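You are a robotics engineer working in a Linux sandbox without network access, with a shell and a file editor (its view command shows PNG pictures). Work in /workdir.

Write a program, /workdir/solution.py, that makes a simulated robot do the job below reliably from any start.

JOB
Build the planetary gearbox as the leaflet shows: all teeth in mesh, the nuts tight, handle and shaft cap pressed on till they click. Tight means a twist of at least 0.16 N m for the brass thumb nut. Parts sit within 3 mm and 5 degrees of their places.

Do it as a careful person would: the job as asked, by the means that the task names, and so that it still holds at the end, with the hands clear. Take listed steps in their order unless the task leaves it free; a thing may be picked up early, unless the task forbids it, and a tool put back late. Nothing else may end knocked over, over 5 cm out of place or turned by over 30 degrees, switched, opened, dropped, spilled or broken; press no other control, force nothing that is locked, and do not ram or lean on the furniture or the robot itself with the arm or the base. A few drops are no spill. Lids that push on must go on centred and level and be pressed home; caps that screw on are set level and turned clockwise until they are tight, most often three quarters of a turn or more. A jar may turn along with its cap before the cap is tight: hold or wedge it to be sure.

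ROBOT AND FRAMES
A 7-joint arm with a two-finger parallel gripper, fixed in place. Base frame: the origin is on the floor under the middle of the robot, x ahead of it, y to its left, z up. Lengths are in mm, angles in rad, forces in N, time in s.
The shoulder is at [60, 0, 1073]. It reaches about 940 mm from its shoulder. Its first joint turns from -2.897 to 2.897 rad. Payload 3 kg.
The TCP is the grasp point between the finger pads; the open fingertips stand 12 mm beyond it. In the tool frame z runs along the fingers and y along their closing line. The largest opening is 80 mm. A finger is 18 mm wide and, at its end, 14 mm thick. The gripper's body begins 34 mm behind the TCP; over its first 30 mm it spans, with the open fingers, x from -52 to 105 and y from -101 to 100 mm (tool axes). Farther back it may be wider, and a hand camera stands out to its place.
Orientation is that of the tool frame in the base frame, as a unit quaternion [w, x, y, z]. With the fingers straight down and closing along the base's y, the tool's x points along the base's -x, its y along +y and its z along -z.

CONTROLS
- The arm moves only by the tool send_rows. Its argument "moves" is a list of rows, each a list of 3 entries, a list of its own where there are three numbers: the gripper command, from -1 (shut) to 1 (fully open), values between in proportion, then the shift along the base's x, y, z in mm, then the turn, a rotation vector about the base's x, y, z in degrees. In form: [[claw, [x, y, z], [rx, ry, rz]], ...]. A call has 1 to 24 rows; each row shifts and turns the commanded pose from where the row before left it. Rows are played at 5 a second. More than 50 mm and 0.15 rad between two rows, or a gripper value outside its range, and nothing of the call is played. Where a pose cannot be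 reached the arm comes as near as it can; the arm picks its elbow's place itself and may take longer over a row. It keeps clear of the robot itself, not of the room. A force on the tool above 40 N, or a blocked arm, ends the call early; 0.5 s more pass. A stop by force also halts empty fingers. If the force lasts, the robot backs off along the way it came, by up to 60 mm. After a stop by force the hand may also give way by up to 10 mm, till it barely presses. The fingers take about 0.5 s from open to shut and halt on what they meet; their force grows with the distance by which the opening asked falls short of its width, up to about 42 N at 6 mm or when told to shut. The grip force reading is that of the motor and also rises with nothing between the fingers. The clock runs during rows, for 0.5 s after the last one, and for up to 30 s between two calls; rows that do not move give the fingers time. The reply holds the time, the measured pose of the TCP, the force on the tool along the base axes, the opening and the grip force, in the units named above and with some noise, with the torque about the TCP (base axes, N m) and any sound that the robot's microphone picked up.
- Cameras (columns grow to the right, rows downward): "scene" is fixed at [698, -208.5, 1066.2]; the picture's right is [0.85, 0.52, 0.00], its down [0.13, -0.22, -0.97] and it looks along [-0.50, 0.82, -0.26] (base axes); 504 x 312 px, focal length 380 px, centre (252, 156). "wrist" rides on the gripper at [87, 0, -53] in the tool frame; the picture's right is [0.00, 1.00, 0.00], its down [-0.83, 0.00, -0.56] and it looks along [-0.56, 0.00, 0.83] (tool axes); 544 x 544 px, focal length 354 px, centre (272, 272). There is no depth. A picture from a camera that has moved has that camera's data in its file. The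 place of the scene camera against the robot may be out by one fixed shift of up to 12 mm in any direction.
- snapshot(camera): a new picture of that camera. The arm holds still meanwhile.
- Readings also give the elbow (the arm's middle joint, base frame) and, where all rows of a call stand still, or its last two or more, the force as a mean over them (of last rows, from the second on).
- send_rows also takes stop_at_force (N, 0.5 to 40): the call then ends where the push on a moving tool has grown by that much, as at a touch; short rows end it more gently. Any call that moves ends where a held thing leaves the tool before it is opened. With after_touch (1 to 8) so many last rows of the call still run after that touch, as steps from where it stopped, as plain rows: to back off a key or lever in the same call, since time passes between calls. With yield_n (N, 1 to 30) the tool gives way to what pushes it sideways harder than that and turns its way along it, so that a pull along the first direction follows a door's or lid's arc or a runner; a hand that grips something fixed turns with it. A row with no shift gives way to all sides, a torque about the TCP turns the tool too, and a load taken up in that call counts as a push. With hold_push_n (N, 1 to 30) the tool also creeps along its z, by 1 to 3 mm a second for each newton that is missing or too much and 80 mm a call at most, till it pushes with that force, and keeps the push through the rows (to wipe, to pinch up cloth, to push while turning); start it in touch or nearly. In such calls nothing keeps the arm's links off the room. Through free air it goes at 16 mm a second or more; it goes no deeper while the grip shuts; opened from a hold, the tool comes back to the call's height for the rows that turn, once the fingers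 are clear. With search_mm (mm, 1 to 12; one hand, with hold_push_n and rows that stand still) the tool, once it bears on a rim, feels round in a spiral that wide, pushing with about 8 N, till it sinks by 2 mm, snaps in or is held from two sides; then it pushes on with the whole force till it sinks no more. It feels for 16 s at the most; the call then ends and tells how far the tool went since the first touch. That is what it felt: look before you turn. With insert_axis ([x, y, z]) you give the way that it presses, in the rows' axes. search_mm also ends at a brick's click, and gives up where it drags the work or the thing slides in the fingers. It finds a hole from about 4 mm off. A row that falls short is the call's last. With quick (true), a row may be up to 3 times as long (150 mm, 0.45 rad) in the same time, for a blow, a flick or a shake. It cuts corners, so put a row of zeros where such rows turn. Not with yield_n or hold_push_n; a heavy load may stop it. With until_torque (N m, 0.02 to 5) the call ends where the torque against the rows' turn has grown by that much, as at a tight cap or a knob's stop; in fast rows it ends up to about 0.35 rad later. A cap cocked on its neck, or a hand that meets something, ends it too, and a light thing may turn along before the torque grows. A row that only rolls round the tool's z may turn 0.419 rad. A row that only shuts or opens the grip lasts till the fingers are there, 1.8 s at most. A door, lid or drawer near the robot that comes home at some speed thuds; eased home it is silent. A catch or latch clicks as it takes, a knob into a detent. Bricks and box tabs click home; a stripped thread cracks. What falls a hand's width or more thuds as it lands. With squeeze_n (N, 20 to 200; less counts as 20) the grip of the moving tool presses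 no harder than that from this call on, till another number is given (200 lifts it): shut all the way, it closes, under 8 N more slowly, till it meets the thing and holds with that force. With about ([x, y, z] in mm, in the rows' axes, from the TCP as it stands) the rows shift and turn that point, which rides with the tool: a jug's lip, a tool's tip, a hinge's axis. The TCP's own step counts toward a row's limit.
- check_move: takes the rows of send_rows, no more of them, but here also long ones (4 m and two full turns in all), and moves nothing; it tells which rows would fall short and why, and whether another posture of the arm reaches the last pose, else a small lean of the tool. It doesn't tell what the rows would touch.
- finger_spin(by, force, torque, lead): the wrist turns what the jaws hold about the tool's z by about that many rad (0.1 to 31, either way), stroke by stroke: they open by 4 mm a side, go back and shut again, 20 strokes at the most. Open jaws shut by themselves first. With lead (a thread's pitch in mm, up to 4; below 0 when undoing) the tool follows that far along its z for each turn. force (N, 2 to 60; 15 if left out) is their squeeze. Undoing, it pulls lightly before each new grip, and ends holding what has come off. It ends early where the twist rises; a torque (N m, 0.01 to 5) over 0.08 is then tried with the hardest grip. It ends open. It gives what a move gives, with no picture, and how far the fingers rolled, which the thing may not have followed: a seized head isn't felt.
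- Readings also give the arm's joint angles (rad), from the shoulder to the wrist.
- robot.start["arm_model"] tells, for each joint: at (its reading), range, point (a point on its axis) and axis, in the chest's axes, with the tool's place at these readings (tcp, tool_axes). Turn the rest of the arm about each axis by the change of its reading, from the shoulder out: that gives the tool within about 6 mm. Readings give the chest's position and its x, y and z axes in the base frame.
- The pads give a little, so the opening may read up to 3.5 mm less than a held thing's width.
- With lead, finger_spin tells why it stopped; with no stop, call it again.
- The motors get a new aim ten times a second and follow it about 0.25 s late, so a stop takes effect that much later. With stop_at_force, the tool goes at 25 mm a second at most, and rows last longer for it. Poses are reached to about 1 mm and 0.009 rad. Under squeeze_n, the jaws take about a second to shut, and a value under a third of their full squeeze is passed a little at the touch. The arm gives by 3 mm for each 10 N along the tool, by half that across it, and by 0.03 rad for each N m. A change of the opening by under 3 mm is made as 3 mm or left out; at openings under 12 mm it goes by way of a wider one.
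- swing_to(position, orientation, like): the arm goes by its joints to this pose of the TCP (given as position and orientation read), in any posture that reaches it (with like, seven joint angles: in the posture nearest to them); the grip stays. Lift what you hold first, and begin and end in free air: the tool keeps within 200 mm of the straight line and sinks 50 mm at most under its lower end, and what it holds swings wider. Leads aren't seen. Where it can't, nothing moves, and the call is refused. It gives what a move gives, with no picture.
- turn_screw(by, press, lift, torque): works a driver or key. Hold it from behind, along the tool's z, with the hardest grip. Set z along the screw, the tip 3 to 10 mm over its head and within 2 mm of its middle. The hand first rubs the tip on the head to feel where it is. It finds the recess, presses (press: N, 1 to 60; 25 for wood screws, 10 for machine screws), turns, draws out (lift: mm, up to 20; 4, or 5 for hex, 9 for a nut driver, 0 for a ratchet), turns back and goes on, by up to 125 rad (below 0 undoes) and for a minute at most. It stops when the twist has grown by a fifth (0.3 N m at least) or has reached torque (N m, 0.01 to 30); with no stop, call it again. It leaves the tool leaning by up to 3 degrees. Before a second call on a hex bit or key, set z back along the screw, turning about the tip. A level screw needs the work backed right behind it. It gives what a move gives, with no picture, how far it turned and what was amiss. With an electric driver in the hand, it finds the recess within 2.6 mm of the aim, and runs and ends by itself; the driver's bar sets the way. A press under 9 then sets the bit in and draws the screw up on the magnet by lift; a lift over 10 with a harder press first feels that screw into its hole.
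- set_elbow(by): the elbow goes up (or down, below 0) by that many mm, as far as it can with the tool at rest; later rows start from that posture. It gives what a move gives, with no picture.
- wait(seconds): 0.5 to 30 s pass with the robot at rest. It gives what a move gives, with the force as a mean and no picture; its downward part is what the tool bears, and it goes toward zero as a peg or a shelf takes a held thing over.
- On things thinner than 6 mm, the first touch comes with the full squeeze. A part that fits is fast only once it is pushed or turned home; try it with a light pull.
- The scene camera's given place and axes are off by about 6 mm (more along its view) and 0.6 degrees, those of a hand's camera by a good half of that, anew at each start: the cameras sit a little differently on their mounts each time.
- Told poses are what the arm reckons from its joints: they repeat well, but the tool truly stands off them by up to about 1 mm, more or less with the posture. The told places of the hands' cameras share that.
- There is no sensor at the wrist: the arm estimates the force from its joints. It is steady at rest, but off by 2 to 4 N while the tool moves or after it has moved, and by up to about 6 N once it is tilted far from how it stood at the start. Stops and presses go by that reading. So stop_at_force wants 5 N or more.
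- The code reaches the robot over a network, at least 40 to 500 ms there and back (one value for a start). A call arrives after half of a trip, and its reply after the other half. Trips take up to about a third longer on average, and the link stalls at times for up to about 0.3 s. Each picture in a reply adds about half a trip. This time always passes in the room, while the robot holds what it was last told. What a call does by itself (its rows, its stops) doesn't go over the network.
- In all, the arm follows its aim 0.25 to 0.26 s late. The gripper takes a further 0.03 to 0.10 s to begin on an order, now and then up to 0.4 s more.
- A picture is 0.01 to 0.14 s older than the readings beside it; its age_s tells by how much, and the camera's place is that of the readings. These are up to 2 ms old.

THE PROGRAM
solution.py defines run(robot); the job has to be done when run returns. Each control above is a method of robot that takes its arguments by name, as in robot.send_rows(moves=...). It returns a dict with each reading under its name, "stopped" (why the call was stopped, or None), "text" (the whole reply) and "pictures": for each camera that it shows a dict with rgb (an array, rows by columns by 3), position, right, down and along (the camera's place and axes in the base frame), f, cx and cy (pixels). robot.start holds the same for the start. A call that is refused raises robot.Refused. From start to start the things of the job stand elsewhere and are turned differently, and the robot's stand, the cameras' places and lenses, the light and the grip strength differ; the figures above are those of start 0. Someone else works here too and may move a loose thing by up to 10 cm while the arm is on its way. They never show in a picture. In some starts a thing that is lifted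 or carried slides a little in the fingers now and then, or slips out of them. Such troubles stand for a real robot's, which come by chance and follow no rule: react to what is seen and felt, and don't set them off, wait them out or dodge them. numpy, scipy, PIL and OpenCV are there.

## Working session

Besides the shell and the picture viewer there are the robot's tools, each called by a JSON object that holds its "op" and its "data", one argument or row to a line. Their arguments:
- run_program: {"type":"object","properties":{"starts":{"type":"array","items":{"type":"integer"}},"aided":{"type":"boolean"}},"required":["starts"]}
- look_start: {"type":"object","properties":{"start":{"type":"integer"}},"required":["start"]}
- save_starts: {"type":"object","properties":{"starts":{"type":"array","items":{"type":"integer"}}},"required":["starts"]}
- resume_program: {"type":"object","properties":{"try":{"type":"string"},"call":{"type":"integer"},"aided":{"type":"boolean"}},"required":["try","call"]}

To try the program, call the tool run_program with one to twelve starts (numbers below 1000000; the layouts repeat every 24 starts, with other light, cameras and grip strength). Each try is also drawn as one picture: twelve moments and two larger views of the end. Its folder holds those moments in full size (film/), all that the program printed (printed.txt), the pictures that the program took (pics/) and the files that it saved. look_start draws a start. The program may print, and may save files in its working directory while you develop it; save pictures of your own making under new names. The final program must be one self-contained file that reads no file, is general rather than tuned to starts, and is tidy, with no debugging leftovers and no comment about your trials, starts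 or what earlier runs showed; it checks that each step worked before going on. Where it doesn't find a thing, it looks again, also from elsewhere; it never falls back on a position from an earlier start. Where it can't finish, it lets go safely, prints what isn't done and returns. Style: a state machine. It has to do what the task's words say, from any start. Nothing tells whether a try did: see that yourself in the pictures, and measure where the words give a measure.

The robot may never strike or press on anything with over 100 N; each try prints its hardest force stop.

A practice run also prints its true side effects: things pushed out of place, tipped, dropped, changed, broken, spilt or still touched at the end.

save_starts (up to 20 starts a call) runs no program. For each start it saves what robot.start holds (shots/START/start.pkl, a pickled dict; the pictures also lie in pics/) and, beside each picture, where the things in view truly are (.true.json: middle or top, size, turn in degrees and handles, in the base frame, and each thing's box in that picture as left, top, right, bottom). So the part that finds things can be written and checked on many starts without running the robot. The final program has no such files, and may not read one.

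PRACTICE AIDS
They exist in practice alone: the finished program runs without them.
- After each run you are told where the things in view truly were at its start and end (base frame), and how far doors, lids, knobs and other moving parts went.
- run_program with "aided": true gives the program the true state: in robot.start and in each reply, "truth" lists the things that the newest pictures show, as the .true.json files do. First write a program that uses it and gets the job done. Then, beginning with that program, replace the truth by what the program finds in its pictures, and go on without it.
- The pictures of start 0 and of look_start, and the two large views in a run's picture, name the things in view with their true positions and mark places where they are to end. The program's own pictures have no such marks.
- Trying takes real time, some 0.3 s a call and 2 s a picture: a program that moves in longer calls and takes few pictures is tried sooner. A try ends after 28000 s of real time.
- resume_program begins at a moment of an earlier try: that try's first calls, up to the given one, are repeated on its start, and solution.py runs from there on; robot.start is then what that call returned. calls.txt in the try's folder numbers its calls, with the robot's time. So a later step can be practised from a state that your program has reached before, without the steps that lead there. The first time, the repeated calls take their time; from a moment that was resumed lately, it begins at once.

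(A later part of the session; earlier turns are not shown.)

View /workdir/pics/a.png

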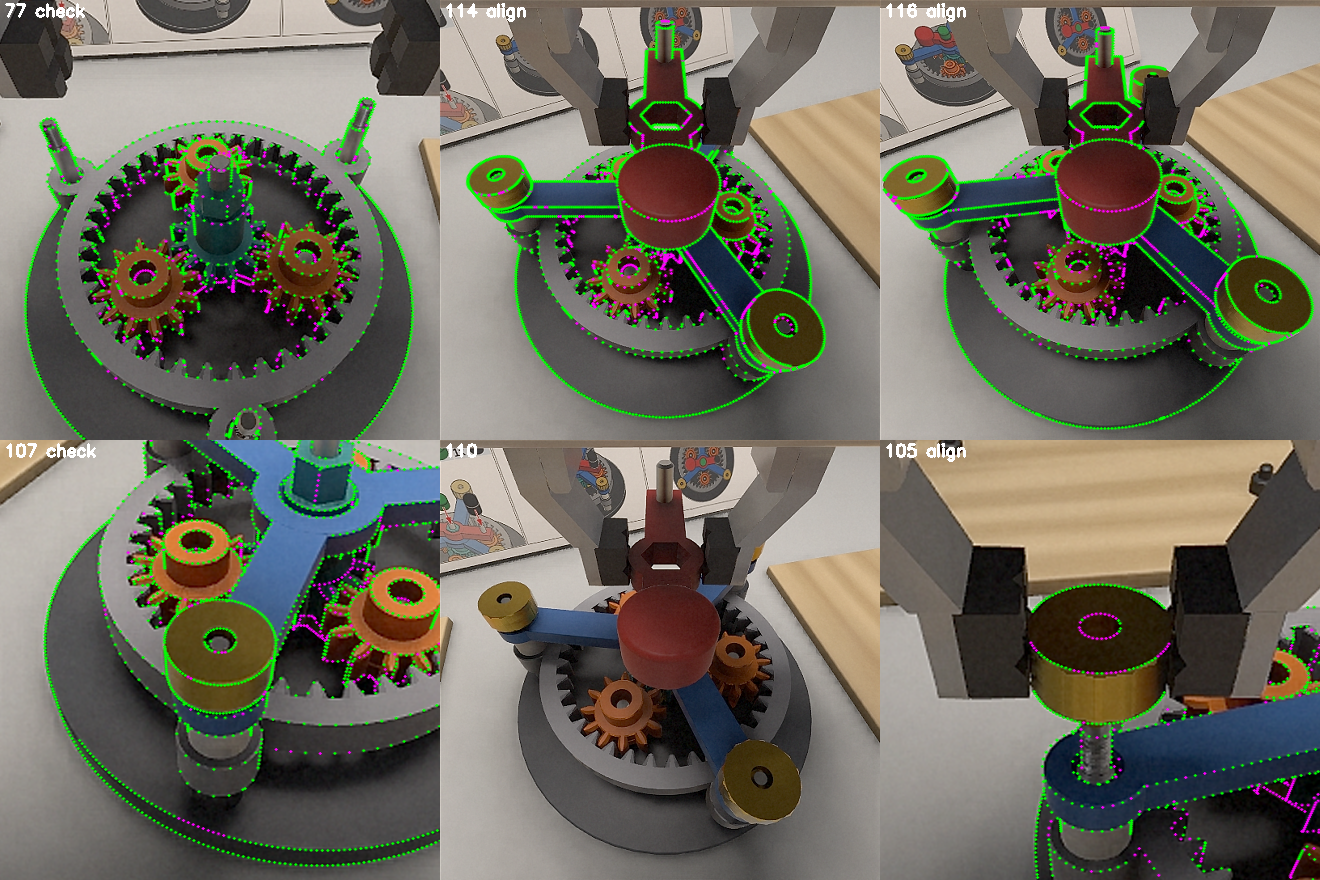

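```bash
cd /workdir; ls; ls dev runs; wc -l dev/*.py
```

```text
dev
pics
runs
shots
solution.py
start0
dev:
build.py
cal0.pkl
colstat.py
core.py
devhead.py
fit0.pkl
label.py
labels.pkl
lg.py
lib0.py
m1_geometry.py
m2_shape.py
m3_parts.py
m4_vision.py
m4b_search.py
m4c_clutter.py
m5_arm.py
m6_plan.py
m7_job.py
mont.py
rv.py
shapefit.py
t1.py
t10.py
t11.py
t12.py
t13.py
t14.py
t15.py
t16.py
t2.py
t3.py
t4.py
t5.py
t6.py
t7.py
t8.py
t9.py
x1.py
x2.py
x3.py
x4.py
x5.py
x6.py

runs:
002_start0
003_start0
004_start0
004_start1
004_start10
004_start11
004_start2
004_start3
004_start4
004_start5
004_start6
004_start7
004_start8
004_start9
005_start0
006_start0
007_start0
007_start1
007_start10
007_start11
007_start2
007_start3
007_start4
007_start5
007_start6
007_start7
007_start8
007_start9
008_start3
008_start5
009_start5
010_start3
011_start3
012_start3
013_start3
014_start3
015_start3
016_start3
017_start3
018_start3
019_start3
020_start3
021_start3
021_start5
    18 dev/build.py
    31 dev/colstat.py
    18 dev/core.py
    55 dev/devhead.py
    33 dev/label.py
    25 dev/lg.py
    31 dev/lib0.py
    99 dev/m1_geometry.py
   125 dev/m2_shape.py
   137 dev/m3_parts.py
   275 dev/m4_vision.py
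   132 dev/m4b_search.py
    84 dev/m4c_clutter.py
   127 dev/m5_arm.py
   207 dev/m6_plan.py
   844 dev/m7_job.py
     6 dev/mont.py
    27 dev/rv.py
    47 dev/shapefit.py
    12 dev/t1.py
    19 dev/t10.py
    22 dev/t11.py
    22 dev/t12.py
    26 dev/t13.py
    16 dev/t14.py
    11 dev/t15.py
    26 dev/t16.py
    26 dev/t2.py
    15 dev/t3.py
    40 dev/t4.py
    35 dev/t5.py
    15 dev/t6.py
    18 dev/t7.py
    24 dev/t8.py
    16 dev/t9.py
    27 dev/x1.py
   126 dev/x2.py
     4 dev/x3.py
    16 dev/x4.py
    27 dev/x5.py
    42 dev/x6.py
  2906 total
```

```bash
cd /workdir; cat dev/m7_job.py
```

```text
# ----------------------------------------------------------------------------------------------
# The job, as a state machine: each state is a method that returns the next one.
# ----------------------------------------------------------------------------------------------

SURE, LIKELY = 0.5, 0.36
NUT_TWIST = 0.25
PRESSED = {BEARING: 12, CAP: 0, HANDLE: 0}  # the push fits, and the opening of the fingers that press them home


class Dropped(Exception):
    """The part has left the fingers."""


class Stuck(Exception):
    """The job cannot go on."""


class Part:
    """A loose part, and the grasps that have failed on it."""

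    def __init__(self, kind, pose):
        self.kind, self.pose = kind, pose
        self.failed, self.ends_known = [], kind.shape not in (CAP, HANDLE)

    @property
    def middle(self):
        return apply(self.pose, self.kind.shape.middle)


class Job:
    def __init__(self, robot):
        self.robot, self.arm = robot, Arm(robot)
        self.box = self.room = None
        self.loose = []
        self.part = self.grasp = self.width = None  # the part in work, the tool's pose on it and its width there
        self.held = None  # the part's pose in the tool frame while it is in the fingers
        self.last_held = self.last_seen = None
        self.seated_tool, self.drop = None, 0.0  # the tool's pose with the part seated, and how far the hand stays above it
        self.fastened = False
        self.setbacks = self.misses = 0

    def run(self):
        state = self.find_foot
        state = getattr(self, "first", state)  # dev
        while state:
            checkpoint(self, state)  # dev
            note("=====", state.__name__, self.box and self.box.done < len(self.box.steps) and self.box.step.kind.name, self.arm.reply["clock"], "call", CALLS[0])  # dev
            try:
                state = state()
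            except Dropped:
                note("DROPPED")  # dev
                self.held, self.last_seen = None, self.arm.pose[:3, 3]
                state = self.search
            except (Stuck, self.robot.Refused) as reason:
                print("Stopped:", reason)
                state = self.withdraw if state != self.withdraw else self.report

    # --- States: finding things ---------------------------------------------------------------

    def find_foot(self):
        """Finds the foot, from the scene picture or by looking round, and calibrates the hand camera on it."""
        arm = self.arm
        sight_fingers(arm.camera, [View(self.robot.start["pictures"]["wrist"], arm.camera, arm.gap)])
        scene = View(self.robot.start["pictures"]["scene"], Camera(), None)
        places = [foot[:3, 3] for foot in self.feet_in(scene, arm.shoulder, 900, 30)[:2]]
        for place in places + [arm.around(640, bearing, TABLE) for bearing in (45, 0, 90, -45, 135, -90)]:
            self.go(self.over(place, 220, 0, -10, 70))
            view = arm.look()
            for foot in self.feet_in(view, place, 330, 9)[:2]:
                foot, _ = best_of(FOOT, [foot @ turn("z", a) for a in range(-60, 60, 3)], grid(4, 1), [view])
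                foot, share = fit(FOOT, foot, [view], [4, 4, 2, 0.5, 0.5, 3])
                if share > SURE:
                    self.box = Gearbox(level(foot))
                    return self.survey
        raise Stuck("the foot was not found")

    def survey(self):
        """Looks at the foot from four sides and over the table on both sides of it."""
        arm, centre = self.arm, self.box.foot[:3, 3]
        close = []
        for roll, opening in ((150, 60), (70, 25), (-70, 45), (0, 80)):
            arm.opening = opening
            self.go(self.over(centre, 160, roll, 0, 10))
            close.append(arm.look())
        sight_fingers(arm.camera, close)
        self.box.foot = calibrate(arm.camera, close, self.box.foot)
        rim = apply(self.box.foot, [polar(r, a) for r in (98, 104) for a in range(0, 360, 6)])
        arm.camera.white = np.median(np.vstack([v.read(v.project(rim[v.shows(rim)])) for v in close]), 0)
        views = self.sweep(((-110, -15, (-130, -260, -380)), (20, -5, (-320, -170, 0, 170, 320, 440)), (-110, -15, (370, 250, 130))))
        self.box.foot = calibrate(arm.camera, close + [v for v in views if v.shows(centre)], self.box.foot)
        note("FOOT", self.box.foot[:3, 3], yaw_of(self.box.foot), "mount", difference(arm.camera.mount, NOMINAL_MOUNT), arm.camera.white)  # dev
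        self.room = Surroundings(close + views, self.box.foot)
        for kind in KINDS.values():
            self.detect(kind, views, centre, 560, [self.room.table + BOARD + min(0.6 * kind.shape.top, 16)])
        return self.choose

    def search(self):
        """Looks for a part that was dropped or moved: first where it was last seen, then all over the table."""
        self.setback("it cannot be found")
        arm, kind, centre = self.arm, self.box.step.kind, self.last_seen
        self.loose = [part for part in self.loose if part is not self.part]
        arm.opening = 80
        views = []
        for radius, stands in ((150, ((150, -50, 0, 30), (190, 40, -15, 40), (150, 0, -15, 110))),
                               (240, ((200, -80, 0, 0), (200, 80, 0, 0), (220, 0, -20, 160)))):
            for height, roll, lean, back in stands if centre is not None else ():
                self.go(self.over(centre, height, roll, lean, back))
                views.append(arm.look())
            if views:
                self.locate_gearbox(views)
                if self.detect(kind, views, centre, radius, self.room.table + np.arange(8, 90, 12), True):
                    return self.choose
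        for rows in (((-110, -15, (-380, -260, -130, 130, 250, 370)), (20, -5, (440, 320, 170, 0, -170, -320))),
                     ((-190, -15, (-480, -330, -180, 0, 180, 330, 480)), (-40, -5, (580, 500, -450, -540)))):
            views += self.sweep(rows)
            self.locate_gearbox(views)
            if self.detect(kind, views, self.box.foot[:3, 3], 660, self.room.table + np.array([8, 20, 40]), True):
                return self.choose
        raise Stuck(f"no {kind.name} was found")

    # --- States: taking a part ----------------------------------------------------------------

    def choose(self):
        """Picks the loose part for the next step, and a grasp that suits its seat too."""
        if self.box.done == len(self.box.steps):
            return self.inspect
        parts = [part for part in self.loose if part.kind is self.box.step.kind]
        if not parts:
            self.part = self.last_seen = None
            return self.search
        for part in parts:
            if self.is_seated(part.pose):
                self.loose.remove(part)
                return self.finish(part.pose)
            if self.is_started(part.pose):
                self.loose.remove(part)
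                self.part = part
                return self.press
        if self.box.step.kind.shape in (BEARING, RING) and (np.linalg.norm(self.box.tip) > 2 or self.carrier_turn()):
            return self.steer
        plans = [(plan, part) for part in parts for plan in [self.plan(part)] if plan]
        if not plans:
            raise Stuck(f"the hand cannot get at the {parts[0].kind.name}")
        (_, self.grasp, self.width), self.part = min(plans, key=lambda item: item[0][0])
        return self.approach if self.part.ends_known else self.tell_ends

    def tell_ends(self):
        """Finds out at which end of the cap or the handle the hole is."""
        arm, part = self.arm, self.part
        shape, ends = part.kind.shape, {}
        arm.opening = 80
        for height, outward in ((shape.top, 1), (0, -1)):
            normal = outward * part.pose[:3, 2]
            stands = [self.aimed(part.middle, 135, yaw, lean) for yaw in range(0, 360, 15) for lean in (0, -15)]
            stands = [(unit(apply(tool, NOMINAL_MOUNT[:3, 3]) - part.middle) @ normal - abs(arm.posture(tool)[3]) / 2000, tool)
                      for tool in stands if self.reaches(tool) and overlap(tool, hand_boxes(80), self.obstacles(), 8) < -5]
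            facing, tool = max(stands, key=lambda stand: stand[0], default=(0, None))
            if facing > 0.35:
                self.go(tool)
                view = arm.look()
                if not self.resight(view):
                    return self.search
                if part.pose[:3, 2] @ normal * outward < 0.9:
                    self.setback("it keeps moving")
                    return self.choose
                ends[outward] = hollowness(view, part.pose, height)
        note("ENDS", ends)  # dev
        if ends.get(1, 0.2) > ends.get(-1, 0.2):
            part.pose = tidied(part.kind, part.pose @ shift(2 * shape.middle) @ turn("x", 180))
        part.ends_known = True
        return self.choose

    def approach(self):
        """Looks at the part from above, comes down round it, looks again and shuts the fingers."""
        arm, part = self.arm, self.part
        kind, before = part.kind, part.pose
        arm.opening = min(80, self.width + 34)
        self.go(shift(0, 0, 48) @ self.grasp)
        views = [arm.look()]
        if not self.resight(views[0]):
            return self.search
        change = difference(part.pose, before)
        if np.linalg.norm(change[:3]) > 7 or np.linalg.norm(swing(part.pose[:3, 2], before[:3, 2])) > 9:
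            self.setback("it keeps moving")
            return self.choose
        arm.opening = min(80, self.width + 13)
        arm.trim(shift(0, 0, 32) @ self.grasp_now(before))
        if arm.trim(shift(0, 0, 5) @ self.grasp_now(before), 4, stop_at_force=8):
            views.append(arm.look())
            tilt = 0.4 if tilt_of(part.pose) < 2 else 3
            part.pose, share = fit(kind.shape, part.pose, views, [2, 2, 2, tilt, tilt, 3 if kind.period or tilt > 1 else 0.01],
                                   self.neighbours(part))
            note("DOWN", difference(part.pose, before), share); mark(views[1], "down", [(kind.shape, part.pose)])  # dev
            if share < LIKELY - 0.06:
                self.last_seen = part.middle
                arm.rise(40)
                return self.search
            if arm.trim(self.grasp_now(before), 2.5, stop_at_force=8) or arm.pose[2, 3] - self.grasp_now(before)[2, 3] < 1.5:
                return self.take
        self.setback("the fingers meet something on their way to it")
        part.failed.append(self.grasp)
        arm.rise(40)
        return self.choose

    def take(self):
        """Shuts the fingers on the part and lifts it."""
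        arm, part = self.arm, self.part
        held = inverse(arm.pose) @ part.pose
        pinched = apply(inverse(part.pose) @ self.grasp, np.zeros(3))
        arm.grip(0)
        if not -5 < arm.gap - self.width < 3:
            part.failed.append(self.grasp)
            self.last_seen = part.middle
            arm.grip(self.width + 13)
            arm.rise(40)
            return self.search
        self.held = held if part.kind.period > 60 and abs(apply(held, pinched)[1]) > 3 else shift(0, -apply(held, pinched)[1], 0) @ held
        self.loose.remove(part)
        self.misses = 0
        arm.rise(14, 4)
        self.check_grip()
        return self.carry

    # --- States: putting it in its place ------------------------------------------------------

    def carry(self):
        """Takes the part to above its seat, high enough to clear the gearbox wherever that may stand."""
        arm, step = self.arm, self.box.step
        place = self.placing(self.held, self.width)
        if not place:
            return self.set_down
        tool = self.box.seat(step, place[1]) @ inverse(self.held)
        self.go(shift(0, 0, 94 - step.height) @ tool)
        return self.align

    def align(self):
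        """Measures the seat and the held part in one picture, and brings the part just over the seat."""
        arm, box, step = self.arm, self.box, self.box.step
        view = arm.look()
        if not box.measure([view], [(step.kind.shape, view.tool @ self.held)]):
            self.setback("the gearbox cannot be made out")
            self.refind_gearbox()
            return self.carry
        if not self.resight_held(view):
            self.setback("it does not sit well in the fingers")
            return self.set_down
        mark(view, "align", box.bodies() + [(step.kind.shape, view.tool @ self.held)])  # dev
        place = self.placing(self.held, self.width, arm.pose)
        if not place:
            return self.set_down
        _, twist, self.drop = place
        self.seated_tool = box.seat(step, twist) @ inverse(self.held)
        offset = difference(arm.pose, self.seated_tool)
        note("OFFSET", offset, "drop", self.drop)  # dev
        if np.linalg.norm(offset[:2]) > 8 or np.linalg.norm(offset[3:]) > 10:
            self.setback("its seat keeps moving")
            return self.carry
        if offset[2] > step.depth + 22:
            arm.trim(shift(0, 0, offset[2] - 3) @ self.seated_tool)
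            clear = arm.trim(shift(0, 0, step.depth + 7) @ self.seated_tool, 5, stop_at_force=10)
            self.check_grip()
            return self.align if clear else self.back_off
        for height in (4.5, 3, 2):
            arm.trim(shift(0, 0, step.depth + height) @ self.seated_tool)
            self.check_grip()
            if apart(arm.pose, self.seated_tool) < 0.45:
                break
        return self.lower

    def lower(self):
        """Lets the part down onto its shaft, pin or posts, as far as the hand can follow it."""
        arm, step = self.arm, self.box.step
        shape, goal = step.kind.shape, self.seated_tool
        if shape in PRESSED:
            return self.start
        if self.misses >= 2:
            self.descend(step.depth - 3, 1.5, 6)
            if self.left() > step.depth - 2.5:
                arm.call("send_rows", moves=[[-1, [0, 0, 0], [0, 0, 0]]] * 2, hold_push_n=8, search_mm=3, insert_axis=[0, 0, -1])
                self.check_grip()
                goal = self.seated_tool = shift(*difference(arm.pose, goal)[:2], 0) @ goal
        else:
            self.descend(max(step.depth - 6, self.drop), 1.5, 8)
        if self.left() > step.depth - 2.5:
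            return self.back_off
        if shape is NUT:
            return self.screw
        centre = shift((goal @ self.held)[:3, 3])
        for twist in (0, 0, 4, -4, 8, -8, 12, -12) if step.ratio and step is not self.box.carrier else (0, 0):
            if twist:
                arm.rise(1.5)
            self.seated_tool = centre @ turn("z", twist) @ inverse(centre) @ goal
            if twist:
                arm.trim(shift(0, 0, self.left()) @ self.seated_tool)
            self.descend(self.drop or -1, 3, 12)
            if self.left() < self.drop + 2.2:
                return self.release
        return self.back_off

    def back_off(self):
        """Lifts a part that did not go down, to look at it again."""
        self.setback("it does not go onto its seat")
< truncated lines 305-580 >
        box, step = self.box, self.box.step
        shape, period = step.kind.shape, step.kind.period
        box.measure(views, [(shape, box.seat(step, twist))])
        turns = [box.seat(step, twist + a) for a in (range(-12, 13, 3) if period else [0])]
        pose, _ = best_of(shape, turns, np.outer(np.arange(-2, step.depth, 0.7), turns[0][:3, 2]), views, box.bodies())
        pose, share = fit(shape, pose, views, [0.4, 0.4, 1, 1.5, 1.5, 3 if period else 0.01], box.bodies(), 3)
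        note("ON SEAT", difference(pose, box.seat(step, twist)), share); mark(views[-1], "check", box.bodies() + [(shape, pose)])  # dev
        return pose, share

    def misfit(self, pose):
        """How far the next part stands aside from its seat's axis and above its seat, and its tilt."""
        error = inverse(self.box.seat(self.box.step)) @ tidied(self.box.step.kind, pose)
        return np.linalg.norm(error[:2, 3]), error[2, 3], tilt_of(error)

    def is_seated(self, pose):
        aside, height, tilt = self.misfit(pose)
        return aside < 2.2 and -2.2 < height < (1.3 if self.box.step.kind.shape in PRESSED else 2.2) and tilt < 4.5

    def is_started(self, pose):
        aside, height, tilt = self.misfit(pose)
        return self.box.step.kind.shape in PRESSED and aside < 2.2 and -2.2 < height < self.box.step.depth - 1 and tilt < 10

    # --- Planning -----------------------------------------------------------------------------

    def obstacles(self, but=None):
        bodies = self.box.bodies() + [(part.kind.shape, part.pose) for part in self.loose if part is not but]
        return np.vstack([cloud(bodies), self.room.points])

    def reaches(self, tool, spare=3):
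        length, roll = self.arm.slack(tool)
        return length > spare and roll > 14

    def strain(self, tool):
        """A cost for poses that lean, or are near the end of the arm's reach or of the wrist's roll."""
        length, roll = self.arm.slack(tool)
        return (0.25 * tilt_of(tool @ FINGERS_DOWN) + 0.7 * max(0, 18 - length) + 0.2 * max(0, 40 - roll)
                + 0.02 * abs(self.arm.posture(tool)[3]))

    def plan(self, part):
        """The cheapest grasp on a part, as cost, pose of the tool and width."""
        points, own = self.obstacles(part), apply(part.pose, part.kind.shape.cloud)
        points = points[np.abs(points[:, :2] - part.middle[:2]).max(1) < 300]
        options = [(self.strain(tool), tool, width) for tool, width in grasps(part.kind, part.pose)
                   if self.reaches(tool) and self.reaches(shift(0, 0, 60) @ tool)
                   and all(np.linalg.norm(difference(tool, failed) / [9, 9, 9, 25, 25, 25]) > 1 for failed in part.failed)]
        best, weighed = None, 0
        for cost, tool, width in sorted(options, key=lambda option: option[0]):
            if best and (cost > best[0] or weighed > 40):
                break
            boxes = hand_boxes(width + 13)
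            margin = next((m for m in (9, 5, 2) if overlap(tool, boxes, points, m) < 0), None)
            if margin and underside(tool, BODY_BOXES) > self.room.table + BOARD and overlap(tool, BODY_BOXES, own, 2) < 0:
                held = inverse(tool) @ part.pose
                onward = self.placing(held, width) or self.resting(held, width, part.middle, part)
                weighed += part.kind.period > 0 or tilt_of(part.pose) > 25 or 8
                if onward and (not best or cost + 9 - margin + onward[0] < best[0]):
                    best = cost + 9 - margin + onward[0], tool, width
        note("PLAN", part.kind.name, best and (round(best[0], 1), self.arm.posture(best[1])))  # dev
        return best

    def placing(self, held, width, near=None):
        """The cheapest way to seat a held part, as cost, twist and the height from which it has to slide down."""
        box, step = self.box, self.box.step
        points = np.vstack([cloud(box.bodies()[:1 if step.kind.shape is BEARING else None]), self.room.leaflet])
        boxes, options = hand_boxes(width + (10 if step.kind.shape in PRESSED else 6)), []
        for twist, cost in box.twists():
            if near is not None and not step.kind.period:
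                twist += wrap(yaw_of(inverse(box.seat(step)) @ near @ held), 15)
            tool = box.seat(step, twist) @ inverse(held)
            if tool[2, 2] < (-0.997 if step.kind.shape is NUT else -0.84) and self.reaches(tool, 0) and self.reaches(shift(0, 0, 70) @ tool, 0):
                if step.kind.shape is NUT:
                    cost += 0.1 * abs(self.arm.posture(tool)[3] - 75)
                if near is not None:
                    cost += 12 * (np.linalg.norm(difference(tool, near)[3:]) > 8)
                options.append((cost + self.strain(tool), twist, tool))
        best = None
        for cost, twist, tool in sorted(options, key=lambda option: option[0]):
            if best and cost > best[0]:
                break
            if step.kind.shape is BEARING:
                tool = box.motion(box.pressed_tip()) @ shift(0, 0, 6) @ tool
                cost += self.strain(tool) if self.reaches(tool, 6) else np.inf
            drop = max(0.0, overlap(tool, boxes, points, 3))
            cost += drop + 0.2 * max(0.0, overlap(tool, boxes, points, 7) - drop)
            if drop < (step.depth - 9 if step.depth > 20 else 0.5) and cost < (best[0] if best else np.inf):
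                best = cost, twist, drop
        return best

    def pressing(self, near=None, turned=0):
        """The cheapest way to press the next part home, as cost and the tool's pose on the seated part."""
        box, step = self.box, self.box.step
        shape = step.kind.shape
        points = np.vstack([cloud([body for body in box.bodies() if body[0] not in (CARRIER, BEARING)]), self.room.leaflet])
        options = []
        for yaw in range(0, 360, 10):
            touch = hand([0, 0, shape.top + FINGERTIP], yaw)
            tool = box.motion(box.pressed_tip(), turned) @ box.seat(step) @ touch
            if self.reaches(tool, 8) and self.reaches(shift(0, 0, 60) @ tool):
                away = 0 if near is None else abs(self.arm.posture(tool)[3] - self.arm.posture(near)[3])
                options.append((self.strain(tool) + 0.05 * away, touch, tool))
        for cost, touch, tool in sorted(options, key=lambda option: option[0]):
            if overlap(tool, hand_boxes(PRESSED[shape] + 2), points, 4) < -2:
                return cost, touch
        return None

    def carrier_turn(self):
        """How far to turn the carrier: so that the next bearing can be pressed on, and at last as the leaflet shows it."""
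        if self.box.step.kind.shape is not BEARING:
            turned = round(wrap(60 - self.box.angle, 120))
            return turned if abs(turned) > 8 and self.setbacks < 3 else 0
        best = None
        for turned in sorted(range(-180, 180, 15), key=abs):
            cost = 0.05 * abs(turned) + 4 * (turned != 0)
            plan = self.pressing(None, turned) if not best or cost + 3 < best[0] else None
            if plan and (not best or cost + plan[0] < best[0]):
                best = cost + plan[0], turned
        if not best:
            raise Stuck("the hand cannot press a bearing onto the carrier")
        return best[1]

    def steering(self, turned):
        """The best pose of the tool on the carrier, with a free pin between the fingers, to level and turn it from."""
        box, options = self.box, []
        points = np.vstack([cloud([(FOOT, box.foot)] + [(part.kind.shape, part.pose) for part in self.loose]), self.room.leaflet])
        motions = [np.eye(4)] + [box.motion(0 * UP, angle) for angle in np.linspace(0, turned, 7)]
        for angle, yaw, lean in itertools.product(THIRDS, (0, 180, 25, -25, 155, 205), (0, 10, -10)):
            on_pin = turn("z", angle) @ hand([PIN_RADIUS, 0, 16.5], yaw, lean) @ shift(0, 0, -FINGERTIP)
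            tools = [motion @ box.seat(box.carrier) @ on_pin for motion in motions]
            rolls = [self.arm.posture(tool)[3] for tool in tools]
            if all(self.reaches(tool) for tool in tools) and np.abs(np.diff(rolls)).max() < 90:
                busy = 50 * (box.step.kind.shape is BEARING and angle == box.step.angle and self.part is not None)
                options.append((max(map(self.strain, tools)) + 4 * (yaw % 180 > 0) + 0.2 * abs(lean) + busy, on_pin, tools))
        for _, on_pin, tools in sorted(options, key=lambda option: option[0]):
            if all(overlap(tool, hand_boxes(18), points, 3) < 0 for tool in tools):
                return on_pin
        raise Stuck("the hand cannot get at the carrier")

    def resting(self, held, width, near, part=None):
        """The cheapest way to put a held part down on a board, as cost and pose of the tool."""
        arm, room, kind = self.arm, self.room, (part or self.part).kind
        points = np.vstack([self.obstacles(part), room.boards + 2.5 * UP])
        tall = points[points[:, 2] > room.table + BOARD + 1]
        costs = (np.linalg.norm(room.spots[:, :2] - near[:2], axis=1) + 2 * np.abs(np.linalg.norm(room.spots[:, :2] - arm.shoulder[:2], axis=1) - 560)
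                 - 4 * np.minimum(room.room, kind.shape.radius + 25))
        spots = []
        for spot in room.spots[np.argsort(costs)]:
            if all(apart(spot, other) > 50 for other in spots) and np.linalg.norm(tall[:, :2] - spot[:2], axis=1).min() > kind.shape.radius + 22:
                spots.append(spot)
                if len(spots) == 3:
                    break
        options = []
        for spot, lean in itertools.product(spots, (0, 8, -8, 15, -15, 20, 24, -22, -30, -38, -45)):
            tilt = tilt_of(tidied(kind, hand(spot, 0, lean) @ held))
            for roll in range(-90, 181, 45):
                tool = hand(spot, arm.bearing(spot) + roll, lean)
                middle = apply(tool @ held, kind.shape.middle)
                tool = shift(*(spot - middle)[:2], spot[2] - lowest(kind.shape, tool @ held)) @ tool
                options.append((tilt + 0.3 * self.strain(tool), tool))
        best = None
        for cost, tool in sorted(options, key=lambda option: option[0]):
            if best and cost > best[0]:
                break
            if self.reaches(tool) and self.reaches(shift(0, 0, 60) @ tool):
                drop = max(0.0, overlap(tool, hand_boxes(width + 13), points, 3), room.table + BOARD + 1 - underside(tool, hand_boxes(20)))
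                if drop < 8 and (not best or cost + 2 * drop < best[0]):
                    best = cost + 2 * drop, shift(0, 0, drop) @ tool
        return best and (best[0] + 80, best[1])

    def grasp_now(self, before):
        """The planned grasp, carried along from the part's earlier pose to its present one."""
        return self.part.pose @ inverse(before) @ self.grasp

    def over(self, point, height, roll, lean, back):
        """A pose for looking at a point, at a height over the table and short of the point."""
        arm = self.arm
        bearing = arm.bearing(point)
        return arm.within_reach(hand(arm.around(max(arm.range(point) - back, 380), bearing, TABLE + height), bearing + roll, lean))

    @staticmethod
    def aimed(point, distance, yaw, lean):
        """The pose of the tool whose camera looks straight at a point."""
        return hand(point, yaw, lean) @ shift(-apply(NOMINAL_MOUNT, [0, 0, distance]))

    # --- Moving -------------------------------------------------------------------------------

    def go(self, goal):
        """Travels to a pose, as low as the hand and what it holds stay well clear of everything."""
        arm = self.arm
        for _ in range(3):
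            route = arm.route(arm.aim, goal)
            rises = np.array([self.headroom(tool) for tool in route])
            heights = ndimage.maximum_filter1d(np.array([tool[2, 3] for tool in route]) + rises, 3)
            corners = [arm.within_reach(shift(0, 0, max(0, height - tool[2, 3])) @ tool, 0) for tool, height in zip(route, heights)]
            if apart(arm.aim, goal) < 3 and len(route) == 2:
                corners = []
            arrived = arm.follow(corners + [goal])
            self.check_grip()
            if arrived:
                return
            arm.rise(30, 10)
        raise Stuck("the arm does not get where it should")

    def headroom(self, tool):
        """How far a pose on the way has to be raised."""
        if not self.room:
            return 0.0
        boxes = hand_boxes(max(self.arm.gap, self.arm.opening))
        if self.held is not None:
            boxes = np.vstack([boxes, box_round(self.part.kind.shape, self.held)])
        floor = self.room.table + BOARD + 8 + max([24] + [part.kind.shape.top for part in self.loose])
        if apart(tool, self.box.foot) < 105 + (self.part.kind.shape.radius * 2 if self.held is not None else 45):
            floor = self.room.table + 94
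        return max(0.0, floor - underside(tool, boxes), overlap(tool, boxes, self.obstacles(), 12) + 6)

    def sweep(self, rows):
        """Takes pictures along arcs round the shoulder, each given by range, lean and lengths from the foot."""
        arm, centre, views = self.arm, self.box.foot[:3, 3], []
        for beyond, lean, lengths in rows:
            distance = np.clip(arm.range(centre) + beyond, 380, 770)
            for length in lengths:
                bearing = arm.bearing(centre) + np.degrees(length / distance)
                self.go(arm.within_reach(hand(arm.around(distance, bearing, TABLE + 220), bearing, lean)))
                views.append(arm.look())
        return views

    def left(self):
        """How far the tool still is above the pose in which the part is seated."""
        return self.arm.pose[2, 3] - self.seated_tool[2, 3]

    def descend(self, height, stride, force):
        if self.left() > height + 0.3:
            self.arm.trim(shift(0, 0, height) @ self.seated_tool, stride, stop_at_force=force)
            self.check_grip()

    def rock(self, tip):
        """Moves the tool along with the carrier, from its present tip to another."""
        arm, box = self.arm, self.box
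        if np.linalg.norm(tip - box.tip) > 0.5:
            arm.play([box.motion(between) @ arm.aim for between in np.linspace(box.tip, tip, 7)[1:]])
            box.tip = tip

    def put_down(self, tool):
        arm = self.arm
        self.go(shift(0, 0, 12) @ tool)
        arm.trim(shift(0, 0, -1) @ tool, 2, stop_at_force=6)
        self.held = None
        arm.grip(self.width + 13)
        arm.rise(45, 10)

    def check_grip(self):
        if self.held is not None:
            self.last_held = self.held
            if self.arm.gap < min(self.width - 7, 10) or "left the tool" in (self.arm.reply["stopped"] or ""):
                raise Dropped

    def setback(self, reason):
        self.setbacks += 1
        note("SETBACK", reason)  # dev
        if self.setbacks > 14:
            raise Stuck(f"{self.box.step.kind.name}: {reason}")


def run(robot):
    Job(robot).run()
```

```bash
cd /workdir; sed -n 300,585p dev/m7_job.py
```

```text
        return self.back_off

    def back_off(self):
        """Lifts a part that did not go down, to look at it again."""
        self.setback("it does not go onto its seat")
        self.misses += 1
        self.arm.rise(max(self.box.step.depth + 8 - self.left(), 5), 5)
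        self.check_grip()
        return self.align if self.misses < 4 else self.set_down

    def screw(self):
        """Runs the nut down its stud until it is tight."""
        arm = self.arm
        self.held = None
        for _ in range(6):
            reply = arm.call("finger_spin", by=25, force=15, torque=NUT_TWIST, lead=1.0)
            if reply["stopped"] or self.left() < -3:
                break
        arm.opening = arm.gap
        self.fastened = "torque" in (reply["stopped"] or "") and self.left() < 2.5
        return self.retreat

    def start(self):
        """Pushes a bearing, the cap or the handle on until it stays there, following the carrier if that tips."""
        arm, box, step = self.arm, self.box, self.box.step
        self.descend(step.depth - 1.8, 1.5, 8)
        self.rock(box.pressed_tip())
        seat, touch = box.seat(step), arm.pose
        for force in (10, 14, 17):
            if np.linalg.norm(arm.pose[:3, 3] - touch[:3, 3]) < 6:
                arm.push(force, 1.2, -seat[:3, 2])
                self.check_grip()
        arm.push(4, 1.6, -seat[:3, 2])
        view = arm.look()
        self.resight_held(view)
        note("STARTED", self.misfit(arm.pose @ self.held)); mark(view, "start", box.bodies() + [(step.kind.shape, view.tool @ self.held)])  # dev
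        if self.misfit(arm.pose @ self.held)[1] > step.depth - 2.4:
            self.rock(0.55 * box.tip)
            return self.back_off
        self.held = None
        arm.grip(self.width + 10)
        arm.line(shift(18 * seat[:3, 2]) @ arm.aim, 6)
        box.tip = 0.55 * box.tip
        return self.press

    def press(self):
        """Pushes the started part home with the fingertips."""
        arm, box, step = self.arm, self.box, self.box.step
        shape, plan = step.kind.shape, self.pressing(arm.pose)
        if not plan:
            self.setback("the hand cannot press it home")
            return self.steer if shape is BEARING else self.press
        arm.opening, touch = PRESSED[shape], plan[1]
        self.go(shift(0, 0, step.depth + 18) @ box.seat(step) @ touch)
        pose, share = self.sight_on_seat([arm.look()])
        aside, height, tilt = self.misfit(pose)
        if share < LIKELY - 0.06 or aside > 2.5 or tilt > 12:
            self.last_seen = pose[:3, 3]
            return self.search
        for clearance in (9, 3, 0.5):
            arm.trim(box.seat(step) @ shift(0, 0, height + clearance) @ touch, 6, stop_at_force=12)
        self.rock(box.pressed_tip())
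        seat = box.seat(step)
        self.seated_tool, self.last_held = seat @ touch, inverse(touch)
        for force in (23, 30, 30):
            self.fastened |= "click" in arm.push(force, 2.4, -seat[:3, 2])["text"]
            note("PRESSED", self.left(), self.fastened)  # dev
            if self.fastened or shape is BEARING and self.left() < 0.3:
                break
        arm.push(4, 1.6, -seat[:3, 2])
        arm.line(shift((step.depth + 4) * seat[:3, 2]) @ arm.aim, 5)
        box.tip = 0.55 * box.tip
        return self.retreat

    def steer(self):
        """Takes the carrier by a pin, sets it level and turns it to where the next step needs it."""
        arm, box = self.arm, self.box
        self.setback("the carrier does not stay where it is put")
        turned = self.carrier_turn()
        on_pin = self.steering(turned)
        arm.opening = 18
        self.go(shift(0, 0, 28) @ box.seat(box.carrier) @ on_pin)
        before = box.seat(box.carrier) @ on_pin
        if not box.measure([arm.look()]) or apart(before, box.seat(box.carrier) @ on_pin) > 12:
            self.refind_gearbox()
            return self.choose
        if all([arm.trim(box.seat(box.carrier) @ shift(0, 0, height) @ on_pin, 6, stop_at_force=8) for height in (13, 0)]):
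            if np.linalg.norm(box.tip) > 2:
                arm.grip(0)
                self.rock(0 * UP)
            arm.grip(12)
            if turned:
                angles = np.linspace(0, turned + np.copysign(3, turned), 2 + abs(turned) // 6)[1:]
                arm.play([box.motion(box.tip, angle) @ arm.aim for angle in angles])
                box.angle += turned
        arm.grip(18)
        arm.rise(40, 10)
        box.measure([arm.look()])
        return self.choose

    def release(self):
        self.held = None
        self.arm.grip(self.width + 6)
        return self.retreat

    def retreat(self):
        self.arm.rise(max(35, 92 - self.box.step.height - self.left()), 10)
        self.arm.grip(80)
        return self.check

    def check(self):
        """Makes sure by sight that the part sits in its place."""
        arm, box, step = self.arm, self.box, self.box.step
        views = [arm.look()]
        twist = yaw_of(inverse(box.seat(step)) @ self.seated_tool @ self.last_held)
        while True:
            pose, share = self.sight_on_seat(views, twist)
            if share > LIKELY and self.is_seated(pose):
                return self.finish(pose)
            if share > LIKELY and self.is_started(pose):
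                self.setback("it does not go home")
                return self.press
            if len(views) == 2:
                self.last_seen = pose[:3, 3]
                return self.search
            self.go(self.over(pose[:3, 3], 140, 50 if arm.posture(arm.pose)[3] < 0 else -50, 0, 0))
            views.append(arm.look())

    def finish(self, pose):
        self.box.add(pose)
        self.part, self.setbacks, self.fastened = None, 0, False
        return self.choose

    def set_down(self):
        """Puts the held part on a free spot of a board, as upright as the hand can get it, to take it anew."""
        arm, part = self.arm, self.part
        self.setback("it cannot be held in a way that fits")
        rest = self.resting(self.held, self.width, arm.pose[:3, 3])
        if not rest:
            raise Stuck(f"there is no place to put the {part.kind.name} down")
        self.put_down(rest[1])
        pose = rest[1] @ self.last_held
        self.last_seen = apply(pose, part.kind.shape.middle)
        if tilt_of(tidied(part.kind, pose)) > 30:
            return self.search
        part.pose = level(tidied(part.kind, pose))
        part.pose[2, 3], part.failed = self.room.table + BOARD, []
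        self.loose.append(part)
        return self.choose

    # --- States: the end ----------------------------------------------------------------------

    def inspect(self):
        return self.withdraw

    def withdraw(self):
        """Puts down what is still in the fingers and takes the hand away."""
        arm = self.arm
        try:
            if self.held is not None:
                arm.rise(max(0, self.room.table + 95 - lowest(self.part.kind.shape, arm.pose @ self.held)), 5)
                rest = self.resting(self.held, self.width, arm.pose[:3, 3])
                if rest:
                    self.put_down(rest[1])
        except Dropped:
            self.held = None
        arm.rise(max(0, TABLE + 170 - arm.pose[2, 3]), 10)
        return self.report

    def report(self):
        left = self.box.steps[self.box.done:] if self.box else Gearbox(None).steps
        print("Not fitted: " + ", ".join(step.kind.name for step in left) if left else "The gearbox is built.")

    # --- Seeing -------------------------------------------------------------------------------

    def feet_in(self, view, centre, radius, spread):
        """Rough poses of the foot that a view suggests, the likeliest first."""
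        points = [p for p in propose(BASE, [view], centre, radius, [TABLE + 8]) if 300 < self.arm.range(p) < 880 and view.shows(p)]
        found = [best_of(FOOT, [shift(*p[:2], TABLE) @ turn("z", a) for a in range(0, 120, 10)], grid(spread, spread / 9), [view])
                 for p in points[:10]]
        return [pose for pose, _ in sorted(found, key=lambda item: -item[1])]

    def locate_gearbox(self, views):
        """Follows the gearbox in those views that show it, also if it was pushed aside."""
        box = self.box
        views = nearest_views(views, box.foot[:3, 3], 2)
        if not views or box.measure(views):
            return
        for foot in self.feet_in(views[0], box.foot[:3, 3], 200, 9)[:2]:
            foot[2, 3] = self.room.table
            turns = [shift(foot[:3, 3] - box.foot[:3, 3]) @ box.foot @ turn("z", a) for a in range(-60, 60, 2)]
            foot, _ = best_of(FOOT, turns, grid(4, 1), views, [(s, shift(foot[:3, 3] - box.foot[:3, 3]) @ p) for s, p in box.bodies()[1:]])
            before, box.foot = box.foot, foot
            if box.measure(views):
                return
            box.foot = before

    def refind_gearbox(self):
        views = []
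        for roll in (-40, 40):
            self.go(self.over(self.box.foot[:3, 3], 200, roll, -10, 40))
            views.append(self.arm.look())
        self.locate_gearbox(views)

    def detect(self, kind, views, centre, radius, heights, tumbled=False):
        """Adds to the loose parts those of a kind that the views show and that are not yet known."""
        wanted = kind.count - sum(item.kind is kind for item in self.loose + self.box.seated)
        known = self.box.bodies() + [(part.kind.shape, part.pose) for part in self.loose]
        taken = cloud([body for body in known if body[0] is not FOOT])
        found, tried = [], 0
        for point in propose(kind, views, centre, radius, heights):
            near = nearest_views(views, point)
            if (len(near) < 2 or self.room.covers(point) or not tumbled and apart(point, self.box.foot) < 95
                    or kind.period <= 60 and np.linalg.norm(taken - point, axis=1).min(initial=99) < 6):
                continue
            others = [body for body in known if apart(body[1], point) < body[0].radius + 110]
            pose, share = recognise(kind, near, point, others, tumbled)
            tried += 1
            if share > LIKELY and self.can_rest(kind, pose, taken):
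                found.append((share, Part(kind, pose)))
            note("  seen", kind.name, point, share, pose is not None and (pose[:3, 3], round(tilt_of(pose)), self.can_rest(kind, pose, taken)))  # dev
            if sum(share > 0.6 for share, _ in found) >= wanted or tried >= wanted + 6:
                break
        new = []
        for _, part in sorted(found, key=lambda item: -item[0]):
            if len(new) < wanted and all(np.linalg.norm(part.middle - other.middle) > 12 for other in new):
                new.append(part)
        self.loose += new
        note("DETECT", kind.name, [(p.pose[:3, 3], round(tilt_of(p.pose))) for p in new])  # dev
        return new

    def can_rest(self, kind, pose, taken):
        """Tells whether a pose is one that something supports, and no other part's place."""
        height, middle = lowest(kind.shape, pose) - self.room.table, apply(pose, kind.shape.middle)
        on_gearbox = apart(middle, self.box.foot) < 90 + kind.shape.radius
        inside = kind.shape.contains(apply(inverse(pose), taken)).sum()
        return -4 < height < (95 if on_gearbox else 30) and inside < 25

    def neighbours(self, part):
        bodies = self.box.bodies() + [(other.kind.shape, other.pose) for other in self.loose if other is not part]
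        return [body for body in bodies if apart(body[1], part.pose) < body[0].radius + 100]

    def resight(self, view):
        """Refines the pose of the part in work from near by. Tells whether it is still about there."""
        part, kind, others = self.part, self.part.kind, self.neighbours(self.part)
        self.last_seen = part.middle
        flat = tilt_of(part.pose) < 2.5
        pose, _ = best_of(kind.shape, [level(part.pose) if flat else part.pose], grid(5, 0.7), [view], others)
        tilt = 0.3 if flat else 4
        pose, share = fit(kind.shape, pose, [view], [2, 2, 1.5, tilt, tilt, 4 if kind.period or not flat else 0.01], others, 4)
        note("RESIGHT", difference(pose, part.pose), share, colour_score(kind, pose[None], [view])); mark(view, "hover", [(kind.shape, pose)])  # dev
        if share < LIKELY + 0.06:
            other, better = recognise(kind, [view], part.middle, others)
            if better > share + 0.08:
                pose, share, part.ends_known = other, better, kind.shape not in (CAP, HANDLE)
        part.pose = pose
        return share > LIKELY

    def resight_held(self, view):
        """Measures how the part sits in the fingers, which it may have slid in."""
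        kind, others = self.part.kind, self.box.bodies()
        spin = 2 if kind.period else 0.01
        expected = view.tool @ self.held
        pose, share = fit(kind.shape, expected, [view], [1, 0.5, 0.3, 1, 1, spin], others, 6, view.tool)
        change = difference(inverse(view.tool) @ pose, self.held)
        note("HELD", change, share)  # dev
        if share < LIKELY + 0.06 or np.linalg.norm(change[:3]) > 1.5 or np.linalg.norm(change[3:]) > 2.5:
            reach = 40 if kind.period <= 60 else 20
            turns = [view.tool @ shift(0, 0, 5) @ turn("y", a) @ shift(0, 0, -5) @ self.held for a in np.linspace(-reach, reach, 17)]
            shifts = np.array([(x, 0, z) for x in np.arange(-8, 8.1, 0.7) for z in np.arange(-8, 10.1, 0.7)]) @ view.tool[:3, :3].T
            slid, _ = best_of(kind.shape, turns, shifts, [view], others)
            slid, better = fit(kind.shape, slid, [view], [3, 0.7, 3, 2, 6, spin], others, 4, view.tool)
            note("SLID", difference(inverse(view.tool) @ slid, self.held), better)  # dev
            if better > share + 0.02:
                pose, share = slid, better
        if share > 0.25:
            self.held = inverse(view.tool) @ pose
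        return share > 0.25

    def sight_on_seat(self, views, twist=0.0):
        """Measures the gearbox and the next part, somewhere on the way down to its seat. Gives its pose and the fit's share."""
        box, step = self.box, self.box.step
        shape, period = step.kind.shape, step.kind.period
        box.measure(views, [(shape, box.seat(step, twist))])
        turns = [box.seat(step, twist + a) for a in (range(-12, 13, 3) if period else [0])]
        pose, _ = best_of(shape, turns, np.outer(np.arange(-2, step.depth, 0.7), turns[0][:3, 2]), views, box.bodies())
```

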